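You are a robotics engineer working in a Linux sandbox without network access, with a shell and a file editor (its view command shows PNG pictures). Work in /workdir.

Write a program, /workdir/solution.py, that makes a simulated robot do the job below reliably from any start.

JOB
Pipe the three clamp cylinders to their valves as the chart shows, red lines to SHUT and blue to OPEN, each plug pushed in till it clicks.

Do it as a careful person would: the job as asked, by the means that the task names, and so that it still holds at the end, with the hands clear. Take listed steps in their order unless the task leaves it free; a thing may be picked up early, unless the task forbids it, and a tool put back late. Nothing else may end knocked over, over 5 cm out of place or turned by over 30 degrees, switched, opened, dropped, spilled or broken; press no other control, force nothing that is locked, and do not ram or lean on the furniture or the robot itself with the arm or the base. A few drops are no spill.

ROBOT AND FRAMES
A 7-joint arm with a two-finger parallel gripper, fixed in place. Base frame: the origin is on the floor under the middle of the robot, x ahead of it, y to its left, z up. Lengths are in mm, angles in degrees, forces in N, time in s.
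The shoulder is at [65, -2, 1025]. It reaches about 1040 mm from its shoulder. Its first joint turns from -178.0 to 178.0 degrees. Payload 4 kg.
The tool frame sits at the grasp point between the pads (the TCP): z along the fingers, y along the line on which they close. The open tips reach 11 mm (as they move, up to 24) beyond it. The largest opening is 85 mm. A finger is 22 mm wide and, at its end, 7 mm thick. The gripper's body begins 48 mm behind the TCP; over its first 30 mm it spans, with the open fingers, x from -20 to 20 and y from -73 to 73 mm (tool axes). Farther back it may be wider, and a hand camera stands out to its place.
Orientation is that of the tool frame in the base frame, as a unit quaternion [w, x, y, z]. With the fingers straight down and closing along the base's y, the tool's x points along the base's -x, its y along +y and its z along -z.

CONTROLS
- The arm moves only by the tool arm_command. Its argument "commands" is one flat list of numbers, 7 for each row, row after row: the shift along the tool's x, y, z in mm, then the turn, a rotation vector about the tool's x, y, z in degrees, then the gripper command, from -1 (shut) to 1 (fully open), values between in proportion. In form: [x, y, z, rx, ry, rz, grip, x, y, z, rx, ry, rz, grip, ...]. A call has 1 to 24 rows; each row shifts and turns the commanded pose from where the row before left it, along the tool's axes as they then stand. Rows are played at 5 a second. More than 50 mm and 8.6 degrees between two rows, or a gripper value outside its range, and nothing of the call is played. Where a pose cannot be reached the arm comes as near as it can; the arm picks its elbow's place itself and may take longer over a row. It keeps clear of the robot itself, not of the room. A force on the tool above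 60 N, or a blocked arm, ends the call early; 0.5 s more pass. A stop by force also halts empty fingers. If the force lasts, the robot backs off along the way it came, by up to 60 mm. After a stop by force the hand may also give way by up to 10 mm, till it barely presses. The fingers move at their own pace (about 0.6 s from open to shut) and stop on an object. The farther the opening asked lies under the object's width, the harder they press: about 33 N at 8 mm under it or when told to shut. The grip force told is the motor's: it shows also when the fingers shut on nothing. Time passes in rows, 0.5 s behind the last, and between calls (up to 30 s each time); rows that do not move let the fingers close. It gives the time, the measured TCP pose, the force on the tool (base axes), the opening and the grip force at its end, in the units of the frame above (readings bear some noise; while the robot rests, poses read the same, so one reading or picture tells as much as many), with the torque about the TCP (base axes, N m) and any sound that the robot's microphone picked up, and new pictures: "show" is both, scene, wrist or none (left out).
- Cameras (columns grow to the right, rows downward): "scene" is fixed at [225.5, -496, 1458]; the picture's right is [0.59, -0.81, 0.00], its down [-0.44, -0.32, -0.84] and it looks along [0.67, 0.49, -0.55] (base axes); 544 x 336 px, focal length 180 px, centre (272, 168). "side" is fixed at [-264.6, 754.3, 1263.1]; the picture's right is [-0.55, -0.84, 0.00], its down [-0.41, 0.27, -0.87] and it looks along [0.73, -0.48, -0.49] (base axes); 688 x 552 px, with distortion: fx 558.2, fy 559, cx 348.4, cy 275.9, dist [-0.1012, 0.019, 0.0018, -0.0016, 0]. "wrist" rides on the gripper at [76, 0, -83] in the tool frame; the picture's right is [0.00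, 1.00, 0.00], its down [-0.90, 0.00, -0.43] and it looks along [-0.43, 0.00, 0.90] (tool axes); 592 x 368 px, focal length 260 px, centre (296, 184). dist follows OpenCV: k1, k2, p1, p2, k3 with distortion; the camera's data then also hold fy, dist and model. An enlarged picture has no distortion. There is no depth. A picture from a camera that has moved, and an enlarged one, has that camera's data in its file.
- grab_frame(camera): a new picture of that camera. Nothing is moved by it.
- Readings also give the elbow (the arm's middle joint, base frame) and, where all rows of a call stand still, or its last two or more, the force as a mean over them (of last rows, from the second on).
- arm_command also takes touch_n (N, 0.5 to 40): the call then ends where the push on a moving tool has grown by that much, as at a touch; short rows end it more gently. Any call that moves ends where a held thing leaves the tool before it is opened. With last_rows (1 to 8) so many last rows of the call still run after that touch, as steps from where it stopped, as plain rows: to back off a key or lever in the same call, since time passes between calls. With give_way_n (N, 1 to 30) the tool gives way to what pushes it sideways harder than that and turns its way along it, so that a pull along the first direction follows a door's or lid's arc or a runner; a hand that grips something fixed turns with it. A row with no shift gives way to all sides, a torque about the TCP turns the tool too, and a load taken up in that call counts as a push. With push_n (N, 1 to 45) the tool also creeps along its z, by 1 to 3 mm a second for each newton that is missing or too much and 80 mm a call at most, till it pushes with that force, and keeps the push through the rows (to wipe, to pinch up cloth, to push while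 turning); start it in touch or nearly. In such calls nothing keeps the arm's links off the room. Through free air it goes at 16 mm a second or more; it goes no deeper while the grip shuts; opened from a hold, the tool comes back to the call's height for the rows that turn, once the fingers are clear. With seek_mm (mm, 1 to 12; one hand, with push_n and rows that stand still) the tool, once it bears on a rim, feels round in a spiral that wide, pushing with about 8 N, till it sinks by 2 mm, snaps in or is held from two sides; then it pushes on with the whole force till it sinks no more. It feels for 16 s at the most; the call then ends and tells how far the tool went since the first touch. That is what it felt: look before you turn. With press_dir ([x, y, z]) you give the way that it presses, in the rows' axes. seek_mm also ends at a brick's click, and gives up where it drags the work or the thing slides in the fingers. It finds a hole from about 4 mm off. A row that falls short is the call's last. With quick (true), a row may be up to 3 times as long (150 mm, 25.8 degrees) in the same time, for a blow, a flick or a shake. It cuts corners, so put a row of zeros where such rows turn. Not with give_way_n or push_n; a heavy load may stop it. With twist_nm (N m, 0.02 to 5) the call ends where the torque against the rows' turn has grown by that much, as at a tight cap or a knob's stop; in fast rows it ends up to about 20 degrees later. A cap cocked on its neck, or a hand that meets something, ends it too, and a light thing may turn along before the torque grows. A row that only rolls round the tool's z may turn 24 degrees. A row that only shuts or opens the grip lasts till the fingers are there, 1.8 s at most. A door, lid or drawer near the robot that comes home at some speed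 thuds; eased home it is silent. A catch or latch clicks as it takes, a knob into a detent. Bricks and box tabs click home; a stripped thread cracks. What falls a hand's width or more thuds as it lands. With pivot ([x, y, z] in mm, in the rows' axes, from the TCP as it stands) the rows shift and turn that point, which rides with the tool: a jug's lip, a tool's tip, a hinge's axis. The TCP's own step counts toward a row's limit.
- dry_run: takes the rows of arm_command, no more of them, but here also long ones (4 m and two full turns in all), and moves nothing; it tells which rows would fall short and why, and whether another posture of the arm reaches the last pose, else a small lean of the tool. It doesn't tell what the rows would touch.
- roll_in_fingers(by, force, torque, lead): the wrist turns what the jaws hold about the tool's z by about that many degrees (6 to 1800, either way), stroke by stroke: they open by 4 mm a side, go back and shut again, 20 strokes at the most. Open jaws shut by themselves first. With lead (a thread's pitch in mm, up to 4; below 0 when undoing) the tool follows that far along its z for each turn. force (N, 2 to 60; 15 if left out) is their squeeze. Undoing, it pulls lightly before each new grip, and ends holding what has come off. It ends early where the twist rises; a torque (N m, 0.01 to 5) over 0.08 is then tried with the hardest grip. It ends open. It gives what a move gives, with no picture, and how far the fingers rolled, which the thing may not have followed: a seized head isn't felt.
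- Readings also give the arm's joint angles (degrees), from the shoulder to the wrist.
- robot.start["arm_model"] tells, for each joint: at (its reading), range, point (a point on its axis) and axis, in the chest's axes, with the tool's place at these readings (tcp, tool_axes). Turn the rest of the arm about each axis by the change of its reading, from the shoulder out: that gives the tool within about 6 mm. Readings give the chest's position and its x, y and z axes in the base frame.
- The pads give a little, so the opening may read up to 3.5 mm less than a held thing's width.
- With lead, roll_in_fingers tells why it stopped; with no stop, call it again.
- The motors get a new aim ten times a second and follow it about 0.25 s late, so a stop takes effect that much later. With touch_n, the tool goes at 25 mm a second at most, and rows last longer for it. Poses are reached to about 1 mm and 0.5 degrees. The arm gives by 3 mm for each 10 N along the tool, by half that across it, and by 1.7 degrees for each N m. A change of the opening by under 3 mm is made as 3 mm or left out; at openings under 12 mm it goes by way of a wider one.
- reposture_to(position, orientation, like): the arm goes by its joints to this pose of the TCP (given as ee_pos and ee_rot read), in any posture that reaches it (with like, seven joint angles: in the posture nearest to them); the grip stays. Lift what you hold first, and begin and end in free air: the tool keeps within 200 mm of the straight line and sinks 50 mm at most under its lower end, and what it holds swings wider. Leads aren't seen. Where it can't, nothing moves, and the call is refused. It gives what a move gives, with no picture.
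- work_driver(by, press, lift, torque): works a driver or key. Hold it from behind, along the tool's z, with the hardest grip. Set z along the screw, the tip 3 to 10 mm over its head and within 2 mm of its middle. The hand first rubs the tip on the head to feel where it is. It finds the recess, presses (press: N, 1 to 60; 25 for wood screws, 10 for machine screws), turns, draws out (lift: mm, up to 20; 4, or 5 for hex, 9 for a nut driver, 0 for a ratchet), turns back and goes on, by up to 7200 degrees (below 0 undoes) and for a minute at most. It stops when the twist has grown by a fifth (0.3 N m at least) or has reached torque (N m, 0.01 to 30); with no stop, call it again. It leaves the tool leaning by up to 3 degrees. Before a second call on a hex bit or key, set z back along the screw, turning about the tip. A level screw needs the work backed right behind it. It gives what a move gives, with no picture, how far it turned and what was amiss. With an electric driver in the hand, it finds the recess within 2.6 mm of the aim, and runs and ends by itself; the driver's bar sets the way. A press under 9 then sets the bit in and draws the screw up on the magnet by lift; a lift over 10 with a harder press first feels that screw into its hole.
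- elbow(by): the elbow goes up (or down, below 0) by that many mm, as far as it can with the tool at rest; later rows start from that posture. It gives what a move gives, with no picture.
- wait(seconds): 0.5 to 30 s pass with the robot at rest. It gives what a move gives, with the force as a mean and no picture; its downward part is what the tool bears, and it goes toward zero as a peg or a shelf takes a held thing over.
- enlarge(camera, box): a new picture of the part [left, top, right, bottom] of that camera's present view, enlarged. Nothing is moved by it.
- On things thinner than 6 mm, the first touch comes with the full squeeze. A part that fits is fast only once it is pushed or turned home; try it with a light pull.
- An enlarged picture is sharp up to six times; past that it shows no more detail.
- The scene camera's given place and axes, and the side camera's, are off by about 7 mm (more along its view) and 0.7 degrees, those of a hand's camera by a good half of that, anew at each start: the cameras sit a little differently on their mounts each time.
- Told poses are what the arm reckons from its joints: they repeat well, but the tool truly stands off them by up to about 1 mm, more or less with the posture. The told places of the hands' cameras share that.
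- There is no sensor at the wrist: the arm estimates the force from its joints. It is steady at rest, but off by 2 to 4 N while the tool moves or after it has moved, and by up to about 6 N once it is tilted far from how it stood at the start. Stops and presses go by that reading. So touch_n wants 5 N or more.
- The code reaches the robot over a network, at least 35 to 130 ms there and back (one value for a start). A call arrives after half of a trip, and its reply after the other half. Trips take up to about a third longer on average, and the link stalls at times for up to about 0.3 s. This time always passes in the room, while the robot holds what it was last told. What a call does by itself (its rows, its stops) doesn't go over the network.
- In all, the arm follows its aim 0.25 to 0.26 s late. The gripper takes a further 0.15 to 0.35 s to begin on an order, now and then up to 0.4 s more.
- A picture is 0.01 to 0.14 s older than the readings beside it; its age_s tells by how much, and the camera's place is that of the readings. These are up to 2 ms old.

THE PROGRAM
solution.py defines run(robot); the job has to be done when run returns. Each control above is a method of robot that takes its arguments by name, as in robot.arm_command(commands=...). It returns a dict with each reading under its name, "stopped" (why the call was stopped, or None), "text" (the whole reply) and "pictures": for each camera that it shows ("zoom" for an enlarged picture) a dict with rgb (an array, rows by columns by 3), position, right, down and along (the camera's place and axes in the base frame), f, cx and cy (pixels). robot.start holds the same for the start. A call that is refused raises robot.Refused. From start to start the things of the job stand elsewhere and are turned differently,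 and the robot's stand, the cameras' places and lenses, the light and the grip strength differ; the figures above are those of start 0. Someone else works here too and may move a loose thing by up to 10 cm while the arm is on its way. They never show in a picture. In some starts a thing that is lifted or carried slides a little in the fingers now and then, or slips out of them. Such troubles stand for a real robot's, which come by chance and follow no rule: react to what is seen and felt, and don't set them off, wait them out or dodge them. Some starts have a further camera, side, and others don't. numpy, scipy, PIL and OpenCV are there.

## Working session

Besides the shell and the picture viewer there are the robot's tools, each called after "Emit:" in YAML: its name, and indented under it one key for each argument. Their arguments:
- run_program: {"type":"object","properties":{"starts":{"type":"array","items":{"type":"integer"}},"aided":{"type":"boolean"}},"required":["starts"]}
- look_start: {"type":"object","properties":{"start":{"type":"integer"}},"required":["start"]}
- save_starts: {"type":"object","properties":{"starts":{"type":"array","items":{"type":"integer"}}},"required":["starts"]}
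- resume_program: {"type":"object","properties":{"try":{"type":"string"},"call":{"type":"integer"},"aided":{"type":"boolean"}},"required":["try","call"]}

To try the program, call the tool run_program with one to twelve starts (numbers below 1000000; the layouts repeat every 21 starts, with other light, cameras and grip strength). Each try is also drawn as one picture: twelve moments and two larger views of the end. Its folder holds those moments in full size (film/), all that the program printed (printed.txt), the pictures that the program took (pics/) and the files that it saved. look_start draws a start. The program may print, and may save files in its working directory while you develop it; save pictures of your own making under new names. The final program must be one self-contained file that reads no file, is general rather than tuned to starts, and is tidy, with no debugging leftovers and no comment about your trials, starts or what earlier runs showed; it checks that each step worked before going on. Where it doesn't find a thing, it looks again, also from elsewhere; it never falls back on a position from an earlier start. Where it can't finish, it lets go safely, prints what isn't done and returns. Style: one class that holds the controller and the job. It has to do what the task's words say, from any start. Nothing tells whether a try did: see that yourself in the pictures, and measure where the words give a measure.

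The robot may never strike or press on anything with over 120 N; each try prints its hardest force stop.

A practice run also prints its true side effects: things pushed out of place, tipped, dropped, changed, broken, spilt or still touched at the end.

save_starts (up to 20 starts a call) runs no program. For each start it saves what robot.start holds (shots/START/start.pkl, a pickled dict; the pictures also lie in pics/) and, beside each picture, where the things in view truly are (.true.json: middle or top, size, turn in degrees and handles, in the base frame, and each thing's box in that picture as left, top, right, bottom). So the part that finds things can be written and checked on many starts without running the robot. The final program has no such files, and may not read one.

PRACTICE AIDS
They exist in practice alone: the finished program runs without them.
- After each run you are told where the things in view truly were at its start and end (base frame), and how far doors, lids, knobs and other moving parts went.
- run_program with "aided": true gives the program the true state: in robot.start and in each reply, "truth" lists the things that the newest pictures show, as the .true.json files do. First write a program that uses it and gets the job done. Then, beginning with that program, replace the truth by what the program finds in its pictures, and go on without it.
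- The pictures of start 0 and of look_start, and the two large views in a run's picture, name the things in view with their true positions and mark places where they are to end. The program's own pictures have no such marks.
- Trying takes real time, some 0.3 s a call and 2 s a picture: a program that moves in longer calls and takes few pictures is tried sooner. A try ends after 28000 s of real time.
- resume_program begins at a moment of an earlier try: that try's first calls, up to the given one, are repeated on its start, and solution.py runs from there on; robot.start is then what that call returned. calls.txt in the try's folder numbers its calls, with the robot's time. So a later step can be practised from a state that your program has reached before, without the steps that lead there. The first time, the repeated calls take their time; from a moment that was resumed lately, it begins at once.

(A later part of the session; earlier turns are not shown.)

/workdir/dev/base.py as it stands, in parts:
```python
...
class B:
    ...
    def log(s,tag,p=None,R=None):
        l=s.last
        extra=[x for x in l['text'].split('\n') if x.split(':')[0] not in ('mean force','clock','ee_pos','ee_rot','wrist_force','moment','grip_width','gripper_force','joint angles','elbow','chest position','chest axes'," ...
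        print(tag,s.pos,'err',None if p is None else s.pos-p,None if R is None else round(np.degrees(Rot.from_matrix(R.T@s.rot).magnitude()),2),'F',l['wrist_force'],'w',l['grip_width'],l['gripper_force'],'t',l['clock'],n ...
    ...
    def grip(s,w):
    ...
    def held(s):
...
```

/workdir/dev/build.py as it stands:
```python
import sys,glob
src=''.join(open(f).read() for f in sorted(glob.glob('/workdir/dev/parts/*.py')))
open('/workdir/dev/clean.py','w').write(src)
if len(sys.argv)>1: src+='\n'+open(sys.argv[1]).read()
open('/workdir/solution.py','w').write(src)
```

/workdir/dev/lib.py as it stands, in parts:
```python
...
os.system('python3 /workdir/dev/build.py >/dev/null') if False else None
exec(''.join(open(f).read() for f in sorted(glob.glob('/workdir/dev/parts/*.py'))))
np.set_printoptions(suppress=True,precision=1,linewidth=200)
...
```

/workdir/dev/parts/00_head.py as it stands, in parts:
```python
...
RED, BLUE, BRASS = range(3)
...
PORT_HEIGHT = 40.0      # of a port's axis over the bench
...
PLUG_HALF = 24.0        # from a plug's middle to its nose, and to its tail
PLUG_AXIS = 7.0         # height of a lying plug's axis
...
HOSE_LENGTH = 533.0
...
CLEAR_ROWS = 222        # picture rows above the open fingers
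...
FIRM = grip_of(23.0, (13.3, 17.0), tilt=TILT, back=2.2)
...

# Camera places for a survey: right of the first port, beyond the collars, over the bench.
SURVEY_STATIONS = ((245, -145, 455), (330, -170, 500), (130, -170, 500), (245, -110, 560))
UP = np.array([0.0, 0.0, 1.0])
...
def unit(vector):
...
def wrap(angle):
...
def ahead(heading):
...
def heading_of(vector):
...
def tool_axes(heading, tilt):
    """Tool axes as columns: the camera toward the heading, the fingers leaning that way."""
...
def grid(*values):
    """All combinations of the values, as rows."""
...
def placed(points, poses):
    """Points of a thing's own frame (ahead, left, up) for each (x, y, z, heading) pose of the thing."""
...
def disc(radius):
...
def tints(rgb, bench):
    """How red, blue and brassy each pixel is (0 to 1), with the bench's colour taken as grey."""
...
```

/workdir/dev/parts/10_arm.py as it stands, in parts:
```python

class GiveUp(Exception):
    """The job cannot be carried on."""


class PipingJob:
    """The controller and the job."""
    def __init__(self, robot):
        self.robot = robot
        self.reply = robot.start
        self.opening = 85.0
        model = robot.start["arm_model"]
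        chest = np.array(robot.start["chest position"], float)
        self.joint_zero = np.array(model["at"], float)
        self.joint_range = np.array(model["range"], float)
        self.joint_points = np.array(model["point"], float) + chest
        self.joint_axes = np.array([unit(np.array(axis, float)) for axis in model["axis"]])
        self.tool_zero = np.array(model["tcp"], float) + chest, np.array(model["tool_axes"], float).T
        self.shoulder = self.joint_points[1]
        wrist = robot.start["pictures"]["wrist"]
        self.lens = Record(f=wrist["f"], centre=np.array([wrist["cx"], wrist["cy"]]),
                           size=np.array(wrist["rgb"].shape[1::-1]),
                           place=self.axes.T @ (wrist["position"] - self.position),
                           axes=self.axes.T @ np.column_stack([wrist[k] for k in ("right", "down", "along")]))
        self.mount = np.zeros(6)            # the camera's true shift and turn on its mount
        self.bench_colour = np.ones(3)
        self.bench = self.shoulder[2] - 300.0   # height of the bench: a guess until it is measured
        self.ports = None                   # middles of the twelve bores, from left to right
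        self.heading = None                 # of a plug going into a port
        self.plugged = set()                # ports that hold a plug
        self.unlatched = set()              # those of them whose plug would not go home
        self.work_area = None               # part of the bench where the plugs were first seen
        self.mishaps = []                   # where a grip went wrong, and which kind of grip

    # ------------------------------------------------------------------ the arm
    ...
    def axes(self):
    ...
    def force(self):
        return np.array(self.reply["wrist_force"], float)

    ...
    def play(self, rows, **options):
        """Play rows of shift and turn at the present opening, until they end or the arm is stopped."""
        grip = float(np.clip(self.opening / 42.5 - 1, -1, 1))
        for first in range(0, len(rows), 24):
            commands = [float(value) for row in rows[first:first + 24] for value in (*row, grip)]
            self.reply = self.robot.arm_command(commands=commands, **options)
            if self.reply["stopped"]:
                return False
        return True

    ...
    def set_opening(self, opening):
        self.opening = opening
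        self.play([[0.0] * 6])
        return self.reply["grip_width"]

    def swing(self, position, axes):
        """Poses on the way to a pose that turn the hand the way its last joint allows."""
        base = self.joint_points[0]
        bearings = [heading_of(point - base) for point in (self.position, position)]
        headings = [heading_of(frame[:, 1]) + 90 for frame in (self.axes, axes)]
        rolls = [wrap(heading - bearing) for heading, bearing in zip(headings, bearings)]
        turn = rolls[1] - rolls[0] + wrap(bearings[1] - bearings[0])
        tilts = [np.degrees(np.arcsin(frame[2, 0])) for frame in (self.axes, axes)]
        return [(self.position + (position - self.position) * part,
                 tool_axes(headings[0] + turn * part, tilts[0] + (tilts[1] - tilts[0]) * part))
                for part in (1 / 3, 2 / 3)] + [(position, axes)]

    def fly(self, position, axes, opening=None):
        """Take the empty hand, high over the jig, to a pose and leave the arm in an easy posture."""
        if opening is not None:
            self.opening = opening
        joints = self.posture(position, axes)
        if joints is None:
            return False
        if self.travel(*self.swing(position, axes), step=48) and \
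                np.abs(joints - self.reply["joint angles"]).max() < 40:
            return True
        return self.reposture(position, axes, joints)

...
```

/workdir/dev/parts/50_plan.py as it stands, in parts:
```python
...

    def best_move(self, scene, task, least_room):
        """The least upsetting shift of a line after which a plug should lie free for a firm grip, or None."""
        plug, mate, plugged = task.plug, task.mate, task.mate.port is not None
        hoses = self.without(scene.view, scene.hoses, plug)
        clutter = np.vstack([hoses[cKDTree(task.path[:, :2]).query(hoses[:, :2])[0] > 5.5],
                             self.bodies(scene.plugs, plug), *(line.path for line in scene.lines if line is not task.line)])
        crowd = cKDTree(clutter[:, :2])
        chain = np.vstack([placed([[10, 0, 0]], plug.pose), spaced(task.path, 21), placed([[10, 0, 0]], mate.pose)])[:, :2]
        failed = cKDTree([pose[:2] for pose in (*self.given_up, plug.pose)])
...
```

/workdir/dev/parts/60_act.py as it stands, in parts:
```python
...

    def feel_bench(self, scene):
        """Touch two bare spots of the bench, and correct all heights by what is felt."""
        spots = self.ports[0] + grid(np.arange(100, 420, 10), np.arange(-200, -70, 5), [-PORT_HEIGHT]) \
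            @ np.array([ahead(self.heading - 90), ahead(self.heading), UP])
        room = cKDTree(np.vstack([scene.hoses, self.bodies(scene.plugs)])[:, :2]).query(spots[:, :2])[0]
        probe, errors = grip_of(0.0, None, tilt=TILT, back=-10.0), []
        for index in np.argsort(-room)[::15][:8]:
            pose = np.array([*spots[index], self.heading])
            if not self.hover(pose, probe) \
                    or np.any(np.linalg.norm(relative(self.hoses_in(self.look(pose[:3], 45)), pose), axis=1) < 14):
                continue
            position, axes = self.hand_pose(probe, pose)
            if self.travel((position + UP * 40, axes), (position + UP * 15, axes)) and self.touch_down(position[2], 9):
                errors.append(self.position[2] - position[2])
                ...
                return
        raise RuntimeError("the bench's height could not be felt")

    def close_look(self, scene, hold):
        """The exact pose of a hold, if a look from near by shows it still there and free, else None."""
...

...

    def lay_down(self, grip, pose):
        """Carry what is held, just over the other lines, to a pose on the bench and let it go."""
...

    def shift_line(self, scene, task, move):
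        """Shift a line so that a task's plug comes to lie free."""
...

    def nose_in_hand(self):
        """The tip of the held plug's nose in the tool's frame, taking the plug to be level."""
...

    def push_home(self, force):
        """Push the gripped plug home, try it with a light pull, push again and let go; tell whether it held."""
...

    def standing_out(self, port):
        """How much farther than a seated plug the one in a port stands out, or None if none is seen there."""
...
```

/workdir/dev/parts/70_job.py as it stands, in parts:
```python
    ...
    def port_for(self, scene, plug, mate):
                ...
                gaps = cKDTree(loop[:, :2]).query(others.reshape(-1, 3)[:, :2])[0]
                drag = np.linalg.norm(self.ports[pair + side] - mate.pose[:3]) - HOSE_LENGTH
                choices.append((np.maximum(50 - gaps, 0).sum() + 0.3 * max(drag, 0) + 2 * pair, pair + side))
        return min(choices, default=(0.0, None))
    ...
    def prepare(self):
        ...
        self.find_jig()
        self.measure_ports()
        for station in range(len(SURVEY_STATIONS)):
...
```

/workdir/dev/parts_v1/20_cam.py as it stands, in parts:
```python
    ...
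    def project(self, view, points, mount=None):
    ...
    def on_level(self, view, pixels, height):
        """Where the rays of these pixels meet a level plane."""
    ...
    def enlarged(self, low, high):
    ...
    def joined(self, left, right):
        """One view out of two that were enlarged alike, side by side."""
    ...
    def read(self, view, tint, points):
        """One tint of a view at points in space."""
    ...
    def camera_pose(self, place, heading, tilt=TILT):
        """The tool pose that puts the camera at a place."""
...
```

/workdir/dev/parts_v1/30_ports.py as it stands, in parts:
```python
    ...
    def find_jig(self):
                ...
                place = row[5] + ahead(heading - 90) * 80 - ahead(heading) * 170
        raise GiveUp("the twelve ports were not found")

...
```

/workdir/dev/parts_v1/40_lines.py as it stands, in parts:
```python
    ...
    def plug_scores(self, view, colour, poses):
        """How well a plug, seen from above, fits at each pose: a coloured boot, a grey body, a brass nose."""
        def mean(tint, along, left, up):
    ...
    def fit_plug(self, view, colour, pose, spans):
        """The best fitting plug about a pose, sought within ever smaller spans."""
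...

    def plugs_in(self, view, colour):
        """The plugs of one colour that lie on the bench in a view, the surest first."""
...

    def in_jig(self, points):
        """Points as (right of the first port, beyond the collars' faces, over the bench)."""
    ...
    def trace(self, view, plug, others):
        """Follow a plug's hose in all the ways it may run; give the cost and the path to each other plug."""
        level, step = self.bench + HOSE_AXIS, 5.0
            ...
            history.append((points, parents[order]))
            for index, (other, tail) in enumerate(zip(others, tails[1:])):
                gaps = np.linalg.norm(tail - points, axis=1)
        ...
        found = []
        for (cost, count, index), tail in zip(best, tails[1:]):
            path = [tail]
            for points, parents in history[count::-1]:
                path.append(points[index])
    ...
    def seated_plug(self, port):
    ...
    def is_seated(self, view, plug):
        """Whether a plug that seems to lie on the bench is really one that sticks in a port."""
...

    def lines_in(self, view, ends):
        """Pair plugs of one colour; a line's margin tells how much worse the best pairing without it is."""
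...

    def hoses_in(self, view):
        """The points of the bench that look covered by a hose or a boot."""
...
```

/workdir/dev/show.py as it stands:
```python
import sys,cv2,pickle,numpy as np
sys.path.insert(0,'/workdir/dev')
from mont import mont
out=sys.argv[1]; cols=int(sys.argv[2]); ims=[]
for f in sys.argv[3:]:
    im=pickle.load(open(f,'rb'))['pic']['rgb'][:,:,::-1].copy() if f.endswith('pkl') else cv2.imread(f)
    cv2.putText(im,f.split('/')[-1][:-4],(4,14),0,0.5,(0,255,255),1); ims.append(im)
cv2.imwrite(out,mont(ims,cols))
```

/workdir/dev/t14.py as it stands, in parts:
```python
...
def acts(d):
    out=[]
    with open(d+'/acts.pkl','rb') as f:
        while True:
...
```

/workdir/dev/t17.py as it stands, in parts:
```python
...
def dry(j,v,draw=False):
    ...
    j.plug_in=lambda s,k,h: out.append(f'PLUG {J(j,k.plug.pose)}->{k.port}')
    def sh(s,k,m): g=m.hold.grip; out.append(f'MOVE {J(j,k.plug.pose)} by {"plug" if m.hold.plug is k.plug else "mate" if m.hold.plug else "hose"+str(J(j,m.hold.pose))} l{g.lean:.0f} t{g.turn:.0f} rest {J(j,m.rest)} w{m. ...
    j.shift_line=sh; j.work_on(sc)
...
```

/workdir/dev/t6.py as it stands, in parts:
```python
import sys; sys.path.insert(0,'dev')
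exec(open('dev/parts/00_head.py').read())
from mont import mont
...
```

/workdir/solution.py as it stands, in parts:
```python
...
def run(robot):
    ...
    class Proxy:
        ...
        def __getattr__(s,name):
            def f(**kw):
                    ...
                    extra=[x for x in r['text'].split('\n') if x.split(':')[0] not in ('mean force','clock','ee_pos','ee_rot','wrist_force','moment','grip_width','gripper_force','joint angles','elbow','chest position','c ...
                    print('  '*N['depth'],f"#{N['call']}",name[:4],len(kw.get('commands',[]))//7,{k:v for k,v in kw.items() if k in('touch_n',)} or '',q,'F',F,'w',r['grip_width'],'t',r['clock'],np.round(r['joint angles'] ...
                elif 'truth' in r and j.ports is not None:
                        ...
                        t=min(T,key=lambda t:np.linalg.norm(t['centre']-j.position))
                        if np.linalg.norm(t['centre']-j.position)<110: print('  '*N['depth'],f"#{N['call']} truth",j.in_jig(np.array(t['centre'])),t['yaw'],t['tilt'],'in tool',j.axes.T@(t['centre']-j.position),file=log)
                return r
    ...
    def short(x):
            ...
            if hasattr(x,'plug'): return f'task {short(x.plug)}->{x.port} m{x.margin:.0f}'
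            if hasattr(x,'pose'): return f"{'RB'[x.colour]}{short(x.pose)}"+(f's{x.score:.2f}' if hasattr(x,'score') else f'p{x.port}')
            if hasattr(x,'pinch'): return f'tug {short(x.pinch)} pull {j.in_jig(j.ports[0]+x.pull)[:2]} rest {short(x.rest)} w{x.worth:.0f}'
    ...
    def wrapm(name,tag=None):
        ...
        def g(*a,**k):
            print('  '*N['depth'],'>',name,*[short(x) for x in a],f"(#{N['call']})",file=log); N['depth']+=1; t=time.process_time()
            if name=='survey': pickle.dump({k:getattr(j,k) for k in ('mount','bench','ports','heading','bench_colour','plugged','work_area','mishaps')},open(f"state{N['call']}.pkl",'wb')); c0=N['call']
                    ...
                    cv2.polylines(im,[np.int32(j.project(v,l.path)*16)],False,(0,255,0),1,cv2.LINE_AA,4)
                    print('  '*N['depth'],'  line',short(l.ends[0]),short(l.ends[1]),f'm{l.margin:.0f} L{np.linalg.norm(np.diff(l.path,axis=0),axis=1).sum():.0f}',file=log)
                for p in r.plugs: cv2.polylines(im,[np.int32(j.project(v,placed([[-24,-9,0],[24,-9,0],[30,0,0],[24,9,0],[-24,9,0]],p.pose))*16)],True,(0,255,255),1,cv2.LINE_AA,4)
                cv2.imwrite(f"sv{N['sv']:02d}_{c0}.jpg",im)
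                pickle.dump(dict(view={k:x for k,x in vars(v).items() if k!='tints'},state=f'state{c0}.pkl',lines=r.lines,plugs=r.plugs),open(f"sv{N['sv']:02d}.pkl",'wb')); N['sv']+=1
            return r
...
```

```bash
cd /workdir && cat > dev/ed.py <<'E'
def sub(path, old, new, count=1):
    path='/workdir/dev/parts/'+path if '/' not in path else path
    s=open(path).read()
    if old not in s: print('MISSING',path,old[:70]); return
    open(path,'w').write(s.replace(old,new,count))
def between(path,start,end,new):
    path='/workdir/dev/parts/'+path if '/' not in path else path
    s=open(path).read(); a=s.index(start); b=s.index(end,a+1) if end else len(s); open(path,'w').write(s[:a]+new+s[b:])
H,A,C,P,L,G,M,JB='00_head.py','10_arm.py','20_cam.py','30_ports.py','40_lines.py','50_plan.py','60_act.py','70_job.py'
E
python3 - <<'E'
exec(open('/workdir/dev/ed.py').read())
sub(A,'''class GiveUp(Exception):
    """The job cannot be carried on."""


''','''def spaced(path, count):
    """So many points, evenly spread along a path."""
    run = np.r_[0, np.cumsum(np.linalg.norm(np.diff(path, axis=0), axis=1))]
    return np.column_stack([np.interp(np.linspace(0, run[-1], count), run, values) for values in path.T])


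def relax(chains, anchors, held, drag):
    """Springy chains on a rough plane, after their held nodes have been drawn toward anchors."""
    count = chains.shape[1]
    links = np.diff(chains, axis=1)
    lengths = np.linalg.norm(links, axis=2, keepdims=True)
    state = np.hstack([chains[:, 0], np.unwrap(np.arctan2(links[..., 1], links[..., 0]))])
    bends = np.diff(np.eye(count + 1)[2:], axis=0)
    stiffness, before = 600.0 * bends.T @ bends, np.tri(count, count - 1, -1)
    nodes, jacobian = chains, np.zeros((len(chains), count, 2, count + 1))
    jacobian[..., :2] = np.eye(2)
    for least in np.geomspace(8, 0.3, 5):
        friction = drag / np.maximum(np.linalg.norm(nodes - chains, axis=2), least)
        forces = friction[..., None] * (chains - nodes) + 50.0 * held[:, None] * (anchors - nodes)
        jacobian[:, :, 0, 2:], jacobian[:, :, 1, 2:] = -before * links[:, None, :, 1], before * links[:, None, :, 0]
        flat = jacobian.reshape(len(chains), 2 * count, -1)
        weighted = np.repeat(friction + 50.0 * held, 2, axis=1)[..., None] * flat
        loads = forces.reshape(len(chains), 1, -1) @ flat - (state @ stiffness)[:, None]
        state = state + np.linalg.solve(stiffness + flat.transpose(0, 2, 1) @ weighted, loads.transpose(0, 2, 1))[..., 0]
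        links = lengths * np.stack([np.cos(state[:, 2:]), np.sin(state[:, 2:])], -1)
        nodes = state[:, None, :2] + before @ links
    return nodes


''')
sub(A,"""        self.mishaps = []                   # where a grip went wrong, and which kind of grip
""","""        self.mishaps = []                   # (pose, grip) of grips that went wrong
        self.given_up = []                  # poses from which a plug had to be shifted
        self.labels = []                    # (plug, label): plugs of one line bear the same label
        self.regrips = Counter()            # how often the plug in a port was gripped again
""")
sub(A,"""        tilts = [np.degrees(np.arcsin(frame[2, 0])) for frame in (self.axes, axes)]
        return [(self.position + (position - self.position) * part,
                 tool_axes(headings[0] + turn * part, tilts[0] + (tilts[1] - tilts[0]) * part))
                for part in (1 / 3, 2 / 3)] + [(position, axes)]
""","""        spin, start = UP * np.radians(turn), Rotation.from_matrix(self.axes)
        rest = ((Rotation.from_rotvec(spin) * start).inv() * Rotation.from_matrix(axes)).as_rotvec()
        return [(self.position + (position - self.position) * part,
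                 (Rotation.from_rotvec(spin * part) * start * Rotation.from_rotvec(rest * part)).as_matrix())
                for part in (1 / 3, 2 / 3, 1)]
""")
sub(P,'raise GiveUp(','raise RuntimeError(',5)
between(L,'    def plugs_in(','    def in_jig(','''    def plugs_in(self, view):
        """The plugs that lie on the bench in a view, the surest first."""
        level = self.bench + PLUG_AXIS
        per_mm = view.f / (view.place[2] - level)
        fits = []
        for tint, blur, least, behind in ((RED, 3.5, 0.6, -16.0), (BLUE, 3.5, 0.6, -16.0), (BRASS, 2.0, 0.15, 17.0)):
            image = cv2.GaussianBlur(view.tints[..., tint], (0, 0), blur * per_mm)
            peaks = (image > least) & (image >= cv2.dilate(image, disc(int(5 * per_mm))))
            _, _, _, middles = cv2.connectedComponentsWithStats(peaks.astype(np.uint8))
            for spot in self.on_level(view, middles[1:], level):
                right, forward, _ = self.in_jig(spot)
                if not (-450 < right < 1000 and -480 < forward < 120):
                    continue
                poses = np.array([[*(spot - ahead(heading) * behind), heading] for heading in range(0, 360, 8)])
                for colour in (RED, BLUE) if tint == BRASS else (tint,):
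                    scores = self.plug_scores(view, colour, poses)
                    if scores.max() > 0.4:
                        fits.append(self.fit_plug(view, colour, poses[np.argmax(scores)], (3, 1.2)))
        plugs, parts = [], [[-16, 0, 0], [17, 0, 0]]
        for plug in sorted(fits, key=lambda fit: -fit.score):
            if plug.score > 0.8 and not self.is_seated(view, plug) and all(
                    np.all(np.linalg.norm(placed(parts, other.pose) - placed(parts, plug.pose), axis=1) > (10, 6))
                    for other in plugs):
                plugs.append(plug)
        return plugs

''')
sub(L,'''give the cost and the path to each other plug."""''','''give the cost and the path to each other plug,
        and last to wherever it seems to end."""''')
sub(L,'''            for index, (other, tail) in enumerate(zip(others, tails[1:])):''','''            if count == int(HOSE_LENGTH / step):
                free_end = costs[0], count, 0
            for index, (other, tail) in enumerate(zip(others, tails[1:])):''')
sub(L,'''        for (cost, count, index), tail in zip(best, tails[1:]):
            path = [tail]
''','''        for (cost, count, index), path in zip([*best, free_end], [*([tail] for tail in tails[1:]), []]):
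''')
between(L,'    def lines_in(','    def hoses_in(','''    def label_of(self, plug):
        """The label of the plug that was last seen in the same place, or None."""
        return next((label for known, label in self.labels if known.colour == plug.colour
                     and np.linalg.norm((known.pose - plug.pose)[:3]) < 15
                     and abs(wrap(known.pose[3] - plug.pose[3])) < 25), None)

    def lines_in(self, view, ends, single):
        """Pair the ends of one colour, leaving one single at a price.

        A line's margin tells how much worse the best pairing without it is.  A single end gets
        a hidden mate, where its hose seems to stop.
        """
        traces, labels = {}, [self.label_of(end) for end in ends]
        for i, end in enumerate(ends):
            rest = [k for k in range(len(ends)) if k != i]
            traces.update(zip([(i, k) for k in (*rest, i)], self.trace(view, end, [ends[k] for k in rest])))

        def price(a, b):
            memory = 0 if None in (labels[a], labels[b]) else -8 if labels[a] is labels[b] else 8
            return min(traces[a, b][0], traces[b, a][0]) + memory

        def pairings(rest):
            if not rest:
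                yield 0.0, ()
                return
            first, others = rest[0], rest[1:]
            for cost, pairs in pairings(others):
                yield cost + single, (*pairs, (first, first))
            for other in others:
                if ends[first].port is None or ends[other].port is None:
                    for cost, pairs in pairings([k for k in others if k != other]):
                        yield cost + price(first, other), (*pairs, (first, other))

        ranked = sorted(pairings(list(range(len(ends)))))
        lines = []
        for pair in ranked[0][1]:
            a, b = min(pair, pair[::-1], key=lambda way: traces[way][0])
            path = traces[a, b][1]
            if a == b:
                way = unit(path[-1] - path[-4])
                mate, margin = Record(colour=ends[a].colour, port=None, score=0.0,
                                      pose=np.array([*(path[-1] + way * PLUG_HALF), heading_of(way)])), 0.0
            else:
                mate, margin = ends[b], next(cost for cost, pairs in ranked if pair not in pairs) - ranked[0][0]
            label = object()
            ends[a].label, ends[b].label = (label, label) if margin > SURE else (labels[a], labels[b])
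            lines.append(Record(ends=(ends[a], mate), path=path, margin=margin))
        return lines

    def survey(self, station):
        """Look over the bench from above and find the lines that are not yet piped, or None."""
        right, forward, height = SURVEY_STATIONS[station % len(SURVEY_STATIONS)]
        place = self.ports[0] + ahead(self.heading - 90) * right + ahead(self.heading) * forward \\
            + UP * (height - PORT_HEIGHT)
        if not self.fly(*self.camera_pose(place, self.heading), opening=85.0):
            return None
        width, rows = self.lens.size[0], CLEAR_ROWS
        tile = rows * width / self.lens.size[1]
        return self.scene_in(self.joined(self.enlarged(np.array([0, 0]), np.array([tile, rows])),
                                         self.enlarged(np.array([width - tile, 0]), np.array([width, rows]))))

    def scene_in(self, view):
        """The loose plugs, the lines, the hoses and the ports that have lost their plugs."""
        scene, plugs, ends = Record(view=view, plugs=[], lines=[], hoses=self.hoses_in(view)), self.plugs_in(view), []
        seated = [self.seated_plug(port) for port in sorted(self.plugged)]
        scene.emptied = [plug.port for plug in seated if self.read(
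            view, plug.colour, placed(grid([-19, -16, -13], [-2, 0, 2], [3]), plug.pose)).mean() < 0.4]
        for colour in (RED, BLUE):
            filled = [plug for plug in seated if plug.colour == colour]
            halves = [plug for plug in filled if (plug.port + 6) % 12 not in self.plugged]
            if len(filled) < 6:
                loose = [plug for plug in plugs if plug.colour == colour][:7 - len(filled)]
                scene.plugs += loose
                scene.lines += self.lines_in(view, halves + loose, 25.0 if len(filled) - len(halves) < 4 else 90.0)
                ends += halves + loose
        self.labels = [(end, end.label) for end in ends]
        return scene

''')
sub(H,"# Camera places for a survey","SURE = 10.0             # the least margin by which two plugs count as ends of one line\n\n# Camera places for a survey")
E
python3 dev/t17.py
```

```text
_start0 1 12 [] m42 ['PLUG [-102   17   73]->1'] 1.9 0.1
_start0 2 11 [] m40 ['MOVE [457 -46 -79] by plug l14 t0 rest [470 -68 -81] w30'] 1.8 0.5
_start0 4 11 [] m42 ['MOVE [350 -17 -34] by plug l28 t0 rest [356 -40 -35] w30'] 1.8 0.5
_start0 5 11 [] m40 ['MOVE [223   9   0] by hose[224 -53   4] l0 t0 rest [223 -14   6] w26'] 1.8 0.5
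_start0 10 9 [] m40 ['MOVE [ 415 -104 -101] by plug l0 t0 rest [ 425  -80 -100] w31'] 1.5 0.6
_start0 12 8 [] m41 ['PLUG [ 607 -128  -91]->9'] 1.2 0.0
_start0 13 8 [] m31 ['PLUG [ 612 -128  -89]->9'] 1.2 0.0
_start0 16 8 [] m31 ['PLUG [ 616 -131  -96]->9'] 1.2 0.0
_start5 1 12 [] m39 ['PLUG [-134  -59   88]->4'] 1.8 0.1
_start5 3 11 [] m4 ['PLUG [ 612 -119 -111]->11'] 1.8 0.3
_start5 5 10 [] m0 ['MOVE [153  -6 -61] by hose[ 58 -76 -43] l0 t0 rest [ 32 -93 -73] w11'] 1.7 0.5
_start5 14 11 [] m26 ['MOVE [ 368 -113  -11] by plug l0 t0 rest [348 -98  -8] w32'] 1.8 0.4
_start1 1 12 [] m29 ['PLUG [-84 -54  97]->2'] 1.9 0.1
_start1 2 12 [] m44 ['PLUG [  33 -109   89]->5'] 1.9 0.1
_start1 9 9 [] m13 ['MOVE [353 -56 -63] by plug l21 t0 rest [ 400 -121  -84] w28'] 1.5 0.2
start15 1 12 [] m46 ['PLUG [634 -96 -86]->7'] 1.8 0.1
_start9 1 12 [] m46 ['PLUG [-154 -108   99]->2'] 1.8 0.1
```

```bash
cd /workdir && python3 - <<'E'
exec(open('/workdir/dev/ed.py').read())
sub(JB,"""                drag = np.linalg.norm(self.ports[pair + side] - mate.pose[:3]) - HOSE_LENGTH
                choices.append((np.maximum(50 - gaps, 0).sum() + 0.3 * max(drag, 0) + 2 * pair, pair + side))""",
"""                slack = HOSE_LENGTH - np.linalg.norm(self.ports[pair + side] - mate.pose[:3])
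                choices.append((np.maximum(50 - gaps, 0).sum() + max(-0.3 * slack, 0.15 * (slack - 90), 0) + pair, pair + side))""")
E
cat > dev/h_full.py <<'E'

# ---- development harness
import pickle, time, traceback
np.set_printoptions(suppress=True,precision=1,linewidth=250)
def run(robot):
    j=PipingJob(robot); log=open('log.txt','w',buffering=1); N=dict(call=0,depth=0,sv=0); ev=[]; acts=open('acts.pkl','wb')
    KNOWN={'stopped','text','clock','ee_pos','ee_rot','wrist_force','moment','grip_width','gripper_force','joint angles','elbow','chest position','chest axes','pictures','truth','mean force'}
    def say(*a): print(' '*N['depth'],*a,file=log)
    class Proxy:
        start=robot.start; Refused=robot.Refused
        def __getattr__(s,name):
            def f(**kw):
                N['call']+=1; r=getattr(robot,name)(**kw)
                if 'ee_pos' in r:
                    p=np.array(r['ee_pos']); q=j.in_jig(p) if j.ports is not None else p
                    F=np.array(r['wrist_force']); F=np.array([F@ahead(j.heading-90),F@ahead(j.heading),F[2]]) if j.ports is not None else F
                    extra=[x for x in r['text'].split('\n') if x.split(':')[0] not in KNOWN|{"joints allow a turn about the tool's z of"} and x!=r['stopped']]
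                    st=(r['stopped'] or '').replace('stopped in ','').replace('the force on the tool changed by as much as','F')[:70]
                    if r['stopped'] and 'touch_n' not in kw: ev.append('<'+st[7:30]+'>')
                    say(f"#{N['call']}",name[:4] if name[0]!='a' else len(kw['commands'])//7,kw.get('touch_n',''),q,'F',F.round(),'w',r['grip_width'],'t',round(r['clock']),'J',*np.round(r['joint angles']).astype(int)[[2,4,5,6]],st,' '.join(extra)[:140])
                elif 'truth' in r and j.ports is not None:
                    T=[t for t in r['truth'] if 'plug' in t['name']]
                    if T:
                        t=min(T,key=lambda t:np.linalg.norm(t['centre']-j.position))
                        if np.linalg.norm(t['centre']-j.position)<110: say(f"#{N['call']} truth",j.in_jig(np.array(t['centre'])),t['yaw'],t['tilt'],'in tool',j.axes.T@(t['centre']-j.position))
                return r
            return f
    j.robot=Proxy()
    def short(x):
        if isinstance(x,Record):
            if hasattr(x,'lines'): return ''
            if hasattr(x,'rgb'): return 'view'
            if hasattr(x,'widths'): return 'FIRM' if x is FIRM else f'g(t{x.tilt:.0f} l{x.lean:.0f} u{x.turn:.0f} o{x.opening:.0f})'
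            if hasattr(x,'line'): return f'task {short(x.plug)}->{x.port} m{x.line.margin:.0f}'
            if hasattr(x,'grip'): return f'{short(x.grip)}@{short(x.pose)}'
            if hasattr(x,'pose'): return f"{'RB'[x.colour]}{short(x.pose)}"+(f's{x.score:.2f}' if hasattr(x,'score') else f'p{x.port}')
            if hasattr(x,'step'): return f'move {short(x.hold)} to {short(x.hold.pose+x.step)} rest {short(x.rest)} w{x.worth:.0f}'
        if isinstance(x,np.ndarray):
            if x.shape==(4,): return str(np.r_[j.in_jig(x[:3])[:2],wrap(x[3]-j.heading)].round().astype(int))
            return str(x) if x.size<7 else '..'
        return f'{x:.1f}' if isinstance(x,float) else str(x)[:40]
    def wrapm(name,tag=None,quiet=False):
        f=getattr(j,name)
        def g(*a,**k):
            if not quiet: say('>',name,*[short(x) for x in a],f"(#{N['call']})")
            N['depth']+=1; c0=N['call']
            if name=='survey': pickle.dump({k:getattr(j,k) for k in ('mount','bench','ports','heading','bench_colour','plugged','work_area','mishaps','given_up')},open(f"state{c0}.pkl",'wb'))
            try: r=f(*a,**k)
            finally: N['depth']-=1
            if r is not None or quiet: say('<',name,*([short(x) for x in a] if quiet else []),short(r))
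            if tag: ev.append(tag(a,r))
            if name=='survey' and r is not None:
                v=r.view; im=v.rgb[:,:,::-1].copy(); say('sv',N['sv'],'emptied',r.emptied)
                for l in r.lines:
                    cv2.polylines(im,[np.int32(j.project(v,l.path)*16)],False,(0,255,0),1,cv2.LINE_AA,4)
                    say('  line',short(l.ends[0]),short(l.ends[1]),f'm{l.margin:.0f} L{np.linalg.norm(np.diff(l.path,axis=0),axis=1).sum():.0f}')
                for p in r.plugs: cv2.polylines(im,[np.int32(j.project(v,placed([[-24,-9,0],[24,-9,0],[30,0,0],[24,9,0],[-24,9,0]],p.pose))*16)],True,(0,255,255),1,cv2.LINE_AA,4)
                cv2.imwrite(f"sv{N['sv']:02d}_{c0}.jpg",im)
                pickle.dump(dict(view={k:x for k,x in vars(v).items() if k!='tints'},state=f'state{c0}.pkl'),open(f"sv{N['sv']:02d}.pkl",'wb')); N['sv']+=1
            return r
        setattr(j,name,g)
    for n in ('survey','feel_bench','carry','plug_in','lower','lay_down','measure_ports','shift_line','secure','inspect'): wrapm(n)
    for n in ('nose_in_hand','close_look'): wrapm(n,quiet=True)
    wrapm('best_move',lambda a,r:'' if r else '?',True)
    kind=lambda g:'f' if g is FIRM else 'p' if g.opening<15 else f'l{g.lean:.0f}' if g.lean else 'l'
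    wrapm('take',lambda a,r:kind(a[1].grip)+('u' if a[1].grip.turn else '')+('' if r is not None else '!'))
    wrapm('enter',lambda a,r:f'P{a[0]}'+('' if r else '!')); wrapm('push_home',lambda a,r:('' if a[0]==20 else f're{a[0]}')+('' if r else 'loose'))
    wrapm('standing_out',lambda a,r:'' if r is not None and r<1.3 else f'out{a[0]}:{short(r)}',True)
    try:
        if 'RESUME' in globals():
            vars(j).update(RESUME); j.prepare=lambda:None
        j.run()
    except Exception: print(traceback.format_exc()[-700:])
    print(' '.join(e for e in ev if e)); say('mount',j.mount,'bench',j.bench)
E
python3 dev/build.py dev/h_full.py
```

```text
(no output)
```

Emit:
run_program:
  starts: [4,5,7,12]
  aided: true

```text
start 4: the program ran to its end; ended at 670 s after 436 calls; force stops 0; side effects: none; picture: runs/016_start4/film.png
truly, at the start (base frame, mm): red air line middle [445.0, 153.0, 743.0]; red air plug middle [246.0, 357.0, 747.0], turned 44.0 degrees; red air plug middle [643.0, -52.0, 747.0], turned 44.0 degrees; red air line middle [439.0, 316.0, 743.0]; red air plug middle [255.0, 533.0, 747.0], turned 40.0 degrees; red air plug middle [623.0, 99.0, 747.0], turned 39.0 degrees; red air line middle [561.0, 251.0, 743.0]; red air plug middle [359.0, 451.0, 747.0], turned 45.0 degrees; red air plug middle [764.0, 50.0, 747.0], turned 45.0 degrees; blue air line middle [519.0, 114.0, 743.0]; blue air plug middle [331.0, 328.0, 747.0], turned 41.0 degrees; blue air plug middle [708.0, -99.0, 747.0], turned 41.0 degrees; blue air line middle [467.0, 240.0, 743.0]; blue air plug middle [242.0, 415.0, 747.0], turned 52.0 degrees; blue air plug middle [692.0, 65.0, 747.0], turned 52.0 degrees; blue air line middle [623.0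, 269.0, 743.0]
truly, at the end (base frame, mm): red air line middle [574.0, 174.0, 760.0]; red air plug middle [538.0, 384.0, 780.0], turned -43.0 degrees; red air plug middle [783.0, 137.0, 780.0], turned 135.0 degrees; red air line middle [454.0, 293.0, 756.0]; red air plug middle [436.0, 486.0, 780.0], turned -44.0 degrees; red air plug middle [642.0, 279.0, 780.0], turned 135.0 degrees; red air line middle [510.0, 231.0, 756.0]; red air plug middle [487.0, 435.0, 780.0], turned -44.0 degrees; red air plug middle [713.0, 208.0, 780.0], turned 136.0 degrees; blue air line middle [601.0, 149.0, 757.0]; blue air plug middle [564.0, 358.0, 780.0], turned -45.0 degrees; blue air plug middle [810.0, 112.0, 780.0], turned -56.0 degrees; blue air line middle [526.0, 218.0, 756.0]; blue air plug middle [513.0, 409.0, 780.0], turned -43.0 degrees; blue air plug middle [738.0, 182.0, 780.0], turned 135.0 degrees; blue air line middle [501.0, 252.0, 757.0]
f P2 f P8 l21 f P1 l21! l14! l14u! l21u! l28! p f P7 f P6 f P0 f P9 f P3 f P11 f <the held thing left the> l f P5 f P4 f P10

start 5: the program ran to its end; ended at 721 s after 479 calls; force stops 0; side effects: none; picture: runs/016_start5/film.png
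truly, at the start (base frame, mm): red air line middle [436.0, 193.0, 743.0]; red air plug middle [241.0, 401.0, 747.0], turned 43.0 degrees; red air plug middle [631.0, -15.0, 747.0], turned 43.0 degrees; red air line middle [540.0, 176.0, 743.0]; red air plug middle [338.0, 377.0, 747.0], turned 45.0 degrees; red air plug middle [742.0, -25.0, 747.0], turned 45.0 degrees; red air line middle [505.0, 341.0, 744.0]; red air plug middle [307.0, 545.0, 747.0], turned 43.0 degrees; red air plug middle [723.0, 159.0, 747.0], turned 55.0 degrees; blue air line middle [505.0, 156.0, 743.0]; blue air plug middle [302.0, 357.0, 747.0], turned 45.0 degrees; blue air plug middle [709.0, -43.0, 747.0], turned 45.0 degrees; blue air line middle [634.0, 175.0, 743.0]; blue air plug middle [412.0, 353.0, 747.0], turned 51.0 degrees; blue air plug middle [856.0, -4.0, 747.0], turned 50.0 degrees; blue air line middle [588.0, 260.0, 744.0]
truly, at the end (base frame, mm): red air line middle [446.0, 288.0, 755.0]; red air plug middle [436.0, 486.0, 779.0], turned -42.0 degrees; red air plug middle [642.0, 279.0, 779.0], turned 138.0 degrees; red air line middle [517.0, 227.0, 755.0]; red air plug middle [487.0, 435.0, 780.0], turned -44.0 degrees; red air plug middle [713.0, 208.0, 780.0], turned 138.0 degrees; red air line middle [570.0, 238.0, 756.0]; red air plug middle [537.0, 383.0, 780.0], turned -44.0 degrees; red air plug middle [783.0, 138.0, 780.0], turned -46.0 degrees; blue air line middle [475.0, 260.0, 757.0]; blue air plug middle [462.0, 460.0, 779.0], turned -42.0 degrees; blue air plug middle [668.0, 254.0, 779.0], turned 138.0 degrees; blue air line middle [541.0, 204.0, 757.0]; blue air plug middle [513.0, 409.0, 780.0], turned -43.0 degrees; blue air plug middle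 [739.0, 183.0, 780.0], turned 136.0 degrees; blue air line middle [598.0, 195.0, 755.0]
f P11 ? f P4 l14 f P10 l14 f P5 l! lu f P9 l! lu l f P3 loose re25 f P2 loose re25 f P8 f P0 loose re25 f P6 f P7 loose re25 f P1 loose re25

start 7: the program ran to its end; ended at 38 s after 26 calls; force stops 0; side effects: none; picture: runs/016_start7/film.png
truly, at the start (base frame, mm): red air line middle [432.0, 187.0, 743.0]; red air plug middle [232.0, 390.0, 747.0], turned 45.0 degrees; red air plug middle [632.0, -16.0, 747.0], turned 45.0 degrees; red air line middle [474.0, 266.0, 743.0]; red air plug middle [285.0, 479.0, 747.0], turned 42.0 degrees; red air plug middle [664.0, 54.0, 747.0], turned 42.0 degrees; red air line middle [528.0, 319.0, 744.0]; red air plug middle [337.0, 527.0, 747.0], turned 41.0 degrees; red air plug middle [711.0, 103.0, 747.0], turned 52.0 degrees; blue air line middle [536.0, 136.0, 743.0]; blue air plug middle [334.0, 336.0, 747.0], turned 45.0 degrees; blue air plug middle [739.0, -64.0, 747.0], turned 45.0 degrees; blue air line middle [653.0, 190.0, 743.0]; blue air plug middle [424.0, 354.0, 747.0], turned 47.0 degrees; blue air plug middle [884.0, 25.0, 747.0], turned 55.0 degrees; blue air line middle [630.0, 281.0, 743.0]
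truly, at the end (base frame, mm): red air line middle [432.0, 187.0, 743.0]; red air plug middle [232.0, 390.0, 747.0], turned 45.0 degrees; red air plug middle [632.0, -16.0, 747.0], turned 45.0 degrees; red air line middle [474.0, 266.0, 743.0]; red air plug middle [285.0, 479.0, 747.0], turned 42.0 degrees; red air plug middle [664.0, 54.0, 747.0], turned 42.0 degrees; red air line middle [528.0, 319.0, 744.0]; red air plug middle [337.0, 527.0, 747.0], turned 41.0 degrees; red air plug middle [711.0, 103.0, 747.0], turned 52.0 degrees; blue air line middle [536.0, 136.0, 743.0]; blue air plug middle [334.0, 336.0, 747.0], turned 45.0 degrees; blue air plug middle [739.0, -64.0, 747.0], turned 45.0 degrees; blue air line middle [653.0, 190.0, 743.0]; blue air plug middle [424.0, 354.0, 747.0], turned 47.0 degrees; blue air plug middle [884.0, 25.0, 747.0], turned 55.0 degrees; blue air line middle [630.0, 281.0, 743.0]
Stopped: the ports could not be measured.
Not done: 1A to clamp 1 SHUT.
Not done: 1B to clamp 1 OPEN.
Not done: 2A to clamp 2 SHUT.
Not done: 2B to clamp 2 OPEN.
Not done: 3A to clamp 3 SHUT.
Not done: 3B to clamp 3 OPEN.

start 12: the program ran to its end; ended at 744 s after 479 calls; force stops 0; side effects: none; picture: runs/016_start12/film.png
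truly, at the start (base frame, mm): red air line middle [407.0, 215.0, 743.0]; red air plug middle [207.0, 418.0, 747.0], turned 45.0 degrees; red air plug middle [607.0, 11.0, 747.0], turned 45.0 degrees; red air line middle [464.0, 280.0, 743.0]; red air plug middle [256.0, 474.0, 747.0], turned 56.0 degrees; red air plug middle [659.0, 72.0, 747.0], turned 43.0 degrees; red air line middle [501.0, 388.0, 743.0]; red air plug middle [291.0, 581.0, 747.0], turned 52.0 degrees; red air plug middle [709.0, 193.0, 747.0], turned 47.0 degrees; blue air line middle [515.0, 169.0, 743.0]; blue air plug middle [307.0, 364.0, 747.0], turned 47.0 degrees; blue air plug middle [724.0, -25.0, 747.0], turned 47.0 degrees; blue air line middle [538.0, 243.0, 743.0]; blue air plug middle [309.0, 407.0, 747.0], turned 69.0 degrees; blue air plug middle [750.0, 53.0, 747.0], turned 48.0 degrees; blue air line middle [541.0, 322.0, 743.0]
truly, at the end (base frame, mm): red air line middle [414.0, 320.0, 758.0]; red air plug middle [401.0, 521.0, 780.0], turned -42.0 degrees; red air plug middle [607.0, 315.0, 780.0], turned 143.0 degrees; red air line middle [529.0, 249.0, 757.0]; red air plug middle [503.0, 419.0, 780.0], turned -43.0 degrees; red air plug middle [749.0, 173.0, 780.0], turned -47.0 degrees; red air line middle [484.0, 268.0, 759.0]; red air plug middle [451.0, 470.0, 780.0], turned -43.0 degrees; red air plug middle [678.0, 244.0, 780.0], turned 137.0 degrees; blue air line middle [557.0, 193.0, 758.0]; blue air plug middle [527.0, 392.0, 779.0], turned -42.0 degrees; blue air plug middle [774.0, 148.0, 780.0], turned 136.0 degrees; blue air line middle [498.0, 247.0, 756.0]; blue air plug middle [477.0, 445.0, 780.0], turned -44.0 degrees; blue air plug middle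 [704.0, 218.0, 780.0], turned 136.0 degrees; blue air line middle [470.0, 283.0, 756.0]
f P2 l21 f P8 loose re25 f P9 l <the held thing left the> l f <the held thing left the> l f P3 loose re25 l f P1 l14 f P7 f P4 l f P10 f P11 f P5 f P6 f P0
```

```bash
cd /workdir/runs; cat 016_start7/log.txt | cut -c1-120; echo; awk '/> shift_line/{n++} n>=2&&n<=6' 016_start4/log.txt | grep -vE "line [RB]|sv |survey|best_move" | sed 's/^ *//' | cut -c1-140 | head -48
```

```text
 #1 3  [ 140.6  437.8 1104.6] F [ 0. -1. -2.] w 85.2 t 1 J -5 2 88 99  
 #2 repo  [ 369.7  324.6 1102.3] F [ 1. -2. -0.] w 85.2 t 7 J 0 0 68 0  
 #4 repo  [ 473.7  152.6 1102.7] F [-2. -1. -0.] w 85.2 t 9 J 3 -9 70 33  
 > measure_ports (#5)
  #6 10  [  36.7 -177.2  207.5] F [ 1. -2. -2.] w 85.2 t 12 J -17 -9 49 62  
  #8 10  [  90.8 -178.4  200.7] F [ 2. -3.  0.] w 85.2 t 15 J 0 -6 19 8  
  #10 10  [ 143.1 -179.3  207.6] F [ 1. -1. -2.] w 85.2 t 17 J 30 3 47 -51  
  #12 10  [ 463.1 -181.   207.8] F [ 0. -0. -0.] w 85.2 t 20 J 25 -14 52 -4  
  #14 10  [ 411.5 -178.5  199.7] F [ 2. -2. -1.] w 85.2 t 23 J -8 -26 40 65  
  #16 10  [ 357.6 -179.1  207.3] F [ 1. -2. -1.] w 85.2 t 25 J -14 -7 68 96  
  #18 4  [ 349.  -189.6  238.1] F [ 1. -1. -0.] w 85.2 t 27 J -12 -10 66 83  
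  #20 13  [ 472.5 -189.5  238.1] F [ 0. -1. -0.] w 85.2 t 30 J 13 -10 55 10  
  #22 10  [ 152.1 -190.4  238.7] F [ 2. -1. -0.] w 85.2 t 33 J 11 8 48 -39  
  #24 13  [  27.8 -189.   237.5] F [ 0. -1. -0.] w 85.2 t 36 J -8 -10 48 45  
 #26 3  [  27.7 -189.2  300. ] F [ 2. -2. -2.] w 85.2 t 38 J -8 -9 60 43  
 mount [-0.1 -2.2  2.3  0.2 -0.1  0. ] bench 740.2885847299317

> shift_line  task B[537 -39 -77]s1.37->7 m32 move g(t0 l21 u0 o21)@[537 -39 -77] to [523 -76 -77] rest [527 -76 -86] w29 (#116)
> take  g(t0 l21 u0 o21)@[537 -39 -77] (#116)
#117 15  [494.5 -51.6 194.5] F [ 0. -0.  2.] w 20.7 t 189 J 39 -38 106 -37  out of reach, approached as far as the arm can: row 12 (row 12: 
#118 2  [494.3 -52.4 199.6] F [-0.  0.  0.] w 21.2 t 190 J 39 -38 106 -37  
#119 13  [ 245.7 -195.7  354.2] F [1. 1. 0.] w 85.1 t 193 J 31 -14 70 35  
> shift_line  task B[536 -39 -77]s1.37->7 m40 move g(t0 l14 u0 o21)@[536 -39 -77] to [523 -76 -77] rest [527 -76 -86] w29 (#121)
> take  g(t0 l14 u0 o21)@[536 -39 -77] (#121)
#122 15  [496.6 -51.9 193.1] F [0. 0. 1.] w 20.7 t 199 J 50 -49 106 -37  out of reach, approached as far as the arm can: row 12 (row 12: joi
#123 2  [496.4 -52.6 198.2] F [1. 1. 1.] w 20.7 t 200 J 50 -50 107 -38  
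#124 13  [ 246.2 -195.7  353.2] F [ 2. -1.  2.] w 84.9 t 204 J 47 -18 70 39  
#125 repo  [ 245.7 -196.6  352.5] F [1. 0. 1.] w 84.9 t 207 J 1 -7 68 29  
> shift_line  task B[536 -39 -77]s1.34->7 m39 move g(t0 l14 u180 o21)@[536 -39 -77] to [522 -77 -77] rest [527 -77 -86] w29 (#127)
> take  g(t0 l14 u180 o21)@[536 -39 -77] (#127)
#128 18  [488.  -72.8 230. ] F [ 1. -0. -0.] w 20.7 t 212 J -6 2 110 115  out of reach, approached as far as the arm can: row 12 (row 12: jo
#129 2  [486.8 -73.9 234.4] F [ 0.  1. -2.] w 21.2 t 214 J -6 2 111 115  
#130 13  [ 246.9 -195.   353.4] F [0. 0. 2.] w 85.1 t 217 J -1 -7 68 28  
> shift_line  task B[537 -39 -77]s1.35->7 m39 move g(t0 l21 u180 o21)@[537 -39 -77] to [524 -76 -77] rest [528 -76 -86] w29 (#132)
> take  g(t0 l21 u180 o21)@[537 -39 -77] (#132)
#133 18  [484.5 -72.2 229.7] F [ 1. -0.  1.] w 20.7 t 223 J -7 3 110 114  out of reach, approached as far as the arm can: row 12 (row 12: jo
#134 2  [484.4 -72.9 234.7] F [-0.  0. -1.] w 20.7 t 224 J -7 3 111 114  
#135 13  [ 245.6 -195.3  353.6] F [ 0. -0.  0.] w 85.1 t 227 J -2 -7 68 28  
> shift_line  task B[536 -39 -77]s1.38->7 m39 move g(t0 l28 u0 o21)@[536 -39 -77] to [523 -77 -77] rest [527 -76 -87] w29 (#137)
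> take  g(t0 l28 u0 o21)@[536 -39 -77] (#137)
#138 15  [495.  -52.9 195.4] F [-1. -0.  2.] w 20.7 t 233 J 14 -14 105 -37  out of reach, approached as far as the arm can: row 12 (row 12: 
#139 2  [494.5 -53.4 200.2] F [1. 0. 1.] w 20.7 t 234 J 15 -15 106 -37  
#140 13  [ 245.  -194.8  353.2] F [-1.  0.  2.] w 84.9 t 238 J -2 -7 68 28  
```

```bash
cd /workdir/runs && grep -h -B7 -A1 "< push_home False" 016_start5/log.txt | sed 's/^ *//' | cut -c1-110 | head -30; grep -h "< standing_out" 016_*/log.txt | awk '{printf "%s:%s ",$3,$4}'; echo; grep -h "< nose_in" 016_*/log.txt | awk '{printf "%s ",$3}'; cd 016_start7/pics; ls *.png | tr '\n' ' '; python3 ../../../dev/show.py ../../../dev/v.png 4 $(ls *zoom.png) $(ls *wrist.png | tail -2)
```

```text
< enter True
> push_home 20 (#246)
#247 11 20 [107.7 -19.8  58.2] F [-1. -0. -3.] w 16.1 t 390 J 0 -1 31 4 row 8: F was asked; the commanded pose
#248 3  [107.9 -22.1  58.5] F [-0.  3. -3.] w 16.1 t 391 J -1 -1 29 5  
#249 10 20 [107.8 -15.4  58.9] F [ 0. -2. -1.] w 16.1 t 394 J -1 -1 32 5 row 10: F was asked; the commanded po
#250 1  [107.2 -14.   60.1] F [-1.  0. -0.] w 22.9 t 395 J 0 -1 31 4  
#251 4  [107.8 -27.5 107.8] F [-1.  1. -0.] w 22.9 t 396 J 0 -1 36 4  
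< push_home False
> secure 3 False (#251)
--
< enter True
> push_home 20 (#278)
#279 11 20 [ 71.8 -15.6  57.7] F [-1.  6. -5.] w 16.1 t 438 J 17 -23 33 18 row 8: F was asked; the commanded p
#280 3  [ 71.7 -17.3  58.5] F [-1. 11. -8.] w 16.1 t 440 J 17 -24 31 19  
#281 10 20 [ 71.8 -15.3  59.1] F [ 0. -1. -2.] w 16.1 t 442 J 17 -23 33 18 row 10: F was asked; the commanded 
#282 1  [ 71.9 -14.5  60.4] F [ 0.  0. -1.] w 22.9 t 443 J 17 -23 32 18  
#283 4  [ 71.7 -28.  108.1] F [-1. -0. -1.] w 22.9 t 445 J 19 -21 37 16  
< push_home False
> secure 2 False (#283)
--
< enter True
> push_home 20 (#332)
#333 11 20 [ -0.2 -18.3  58.5] F [-1. -0. -3.] w 16.1 t 521 J 26 -30 36 15 row 8: F was asked; the commanded p
#334 3  [ -0.2 -20.6  58.1] F [-1.  4. -5.] w 16.1 t 523 J 26 -31 34 16  
#335 10 20 [ -0.4 -15.1  58.6] F [-1. -2. -1.] w 16.1 t 525 J 26 -30 36 15 row 10: F was asked; the commanded 
#336 1  [  0.2 -14.6  59.9] F [-2.  1. -1.] w 22.9 t 526 J 26 -30 35 15  
#337 4  [  0.2 -27.6 108.1] F [-1.  1. -1.] w 22.9 t 528 J 28 -27 40 13  
< push_home False
> secure 0 False (#337)
--
2:-2.7 8:-2.7 8:-2.6 9:-2.6 3:-2.9 3:-3.0 1:-3.0 7:-2.8 4:-3.1 10:-2.9 11:-2.6 5:-0.9 6:-3.0 0:-3.2 0:-3.0 1:-3.1 2:-2.6 3:-3.1 4:-3.0 5:-1.2 6:-3.1 7:-3.0 8:-3.1 9:-3.1 10:-3.2 11:-3.0 2:-2.2 8:-1.6 1:-2.4 7:-2.2 6:-2.0 0:-2.3 9:-1.4 3:-2.5 11:-2.6 5:-2.4 4:-2.1 10:-1.6 0:-2.1 1:-2.2 2:-2.4 3:-2.5 4:-2.4 5:-2.4 6:-2.1 7:-2.3 8:-1.6 9:-1.7 10:-1.9 11:-2.5 11:-3.2 4:-1.5 10:-2.6 5:-2.1 9:-2.8 3:-3.0 3:-3.0 2:-1.8 2:-2.9 8:-3.1 0:-2.4 0:-2.9 6:-2.8 7:-1.7 7:-3.1 1:-1.3 1:-2.9 0:-3.0 1:-3.1 2:-2.6 3:-3.2 4:-1.5 5:-1.8 6:-2.9 7:-3.0 8:-3.0 9:-3.1 10:-2.1 11:-3.1 
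[25.3 [26.9 [26. [26.3 [25.6 [25.8 [25.7 [25.8 [25.8 [26.3 [25.3 [25.9 [26.2 [23.6 [26.7 [24.1 [24.2 [25.9 [23.8 [26.5 [24.6 [26.1 [26.2 [24. [25.1 [24. [24.9 [25.2 [25.1 [25.8 [25.7 [24.5 [24.8 [24.7 [24.4 [24.6 000_scene.png 000_side.png 000_wrist.png 004_wrist.png 006_wrist.png 009_zoom.png 011_zoom.png 014_zoom.png 016_zoom.png 019_zoom.png 021_zoom.png 023_zoom.png 026_zoom.png 028_zoom.png 031_zoom.png 
```

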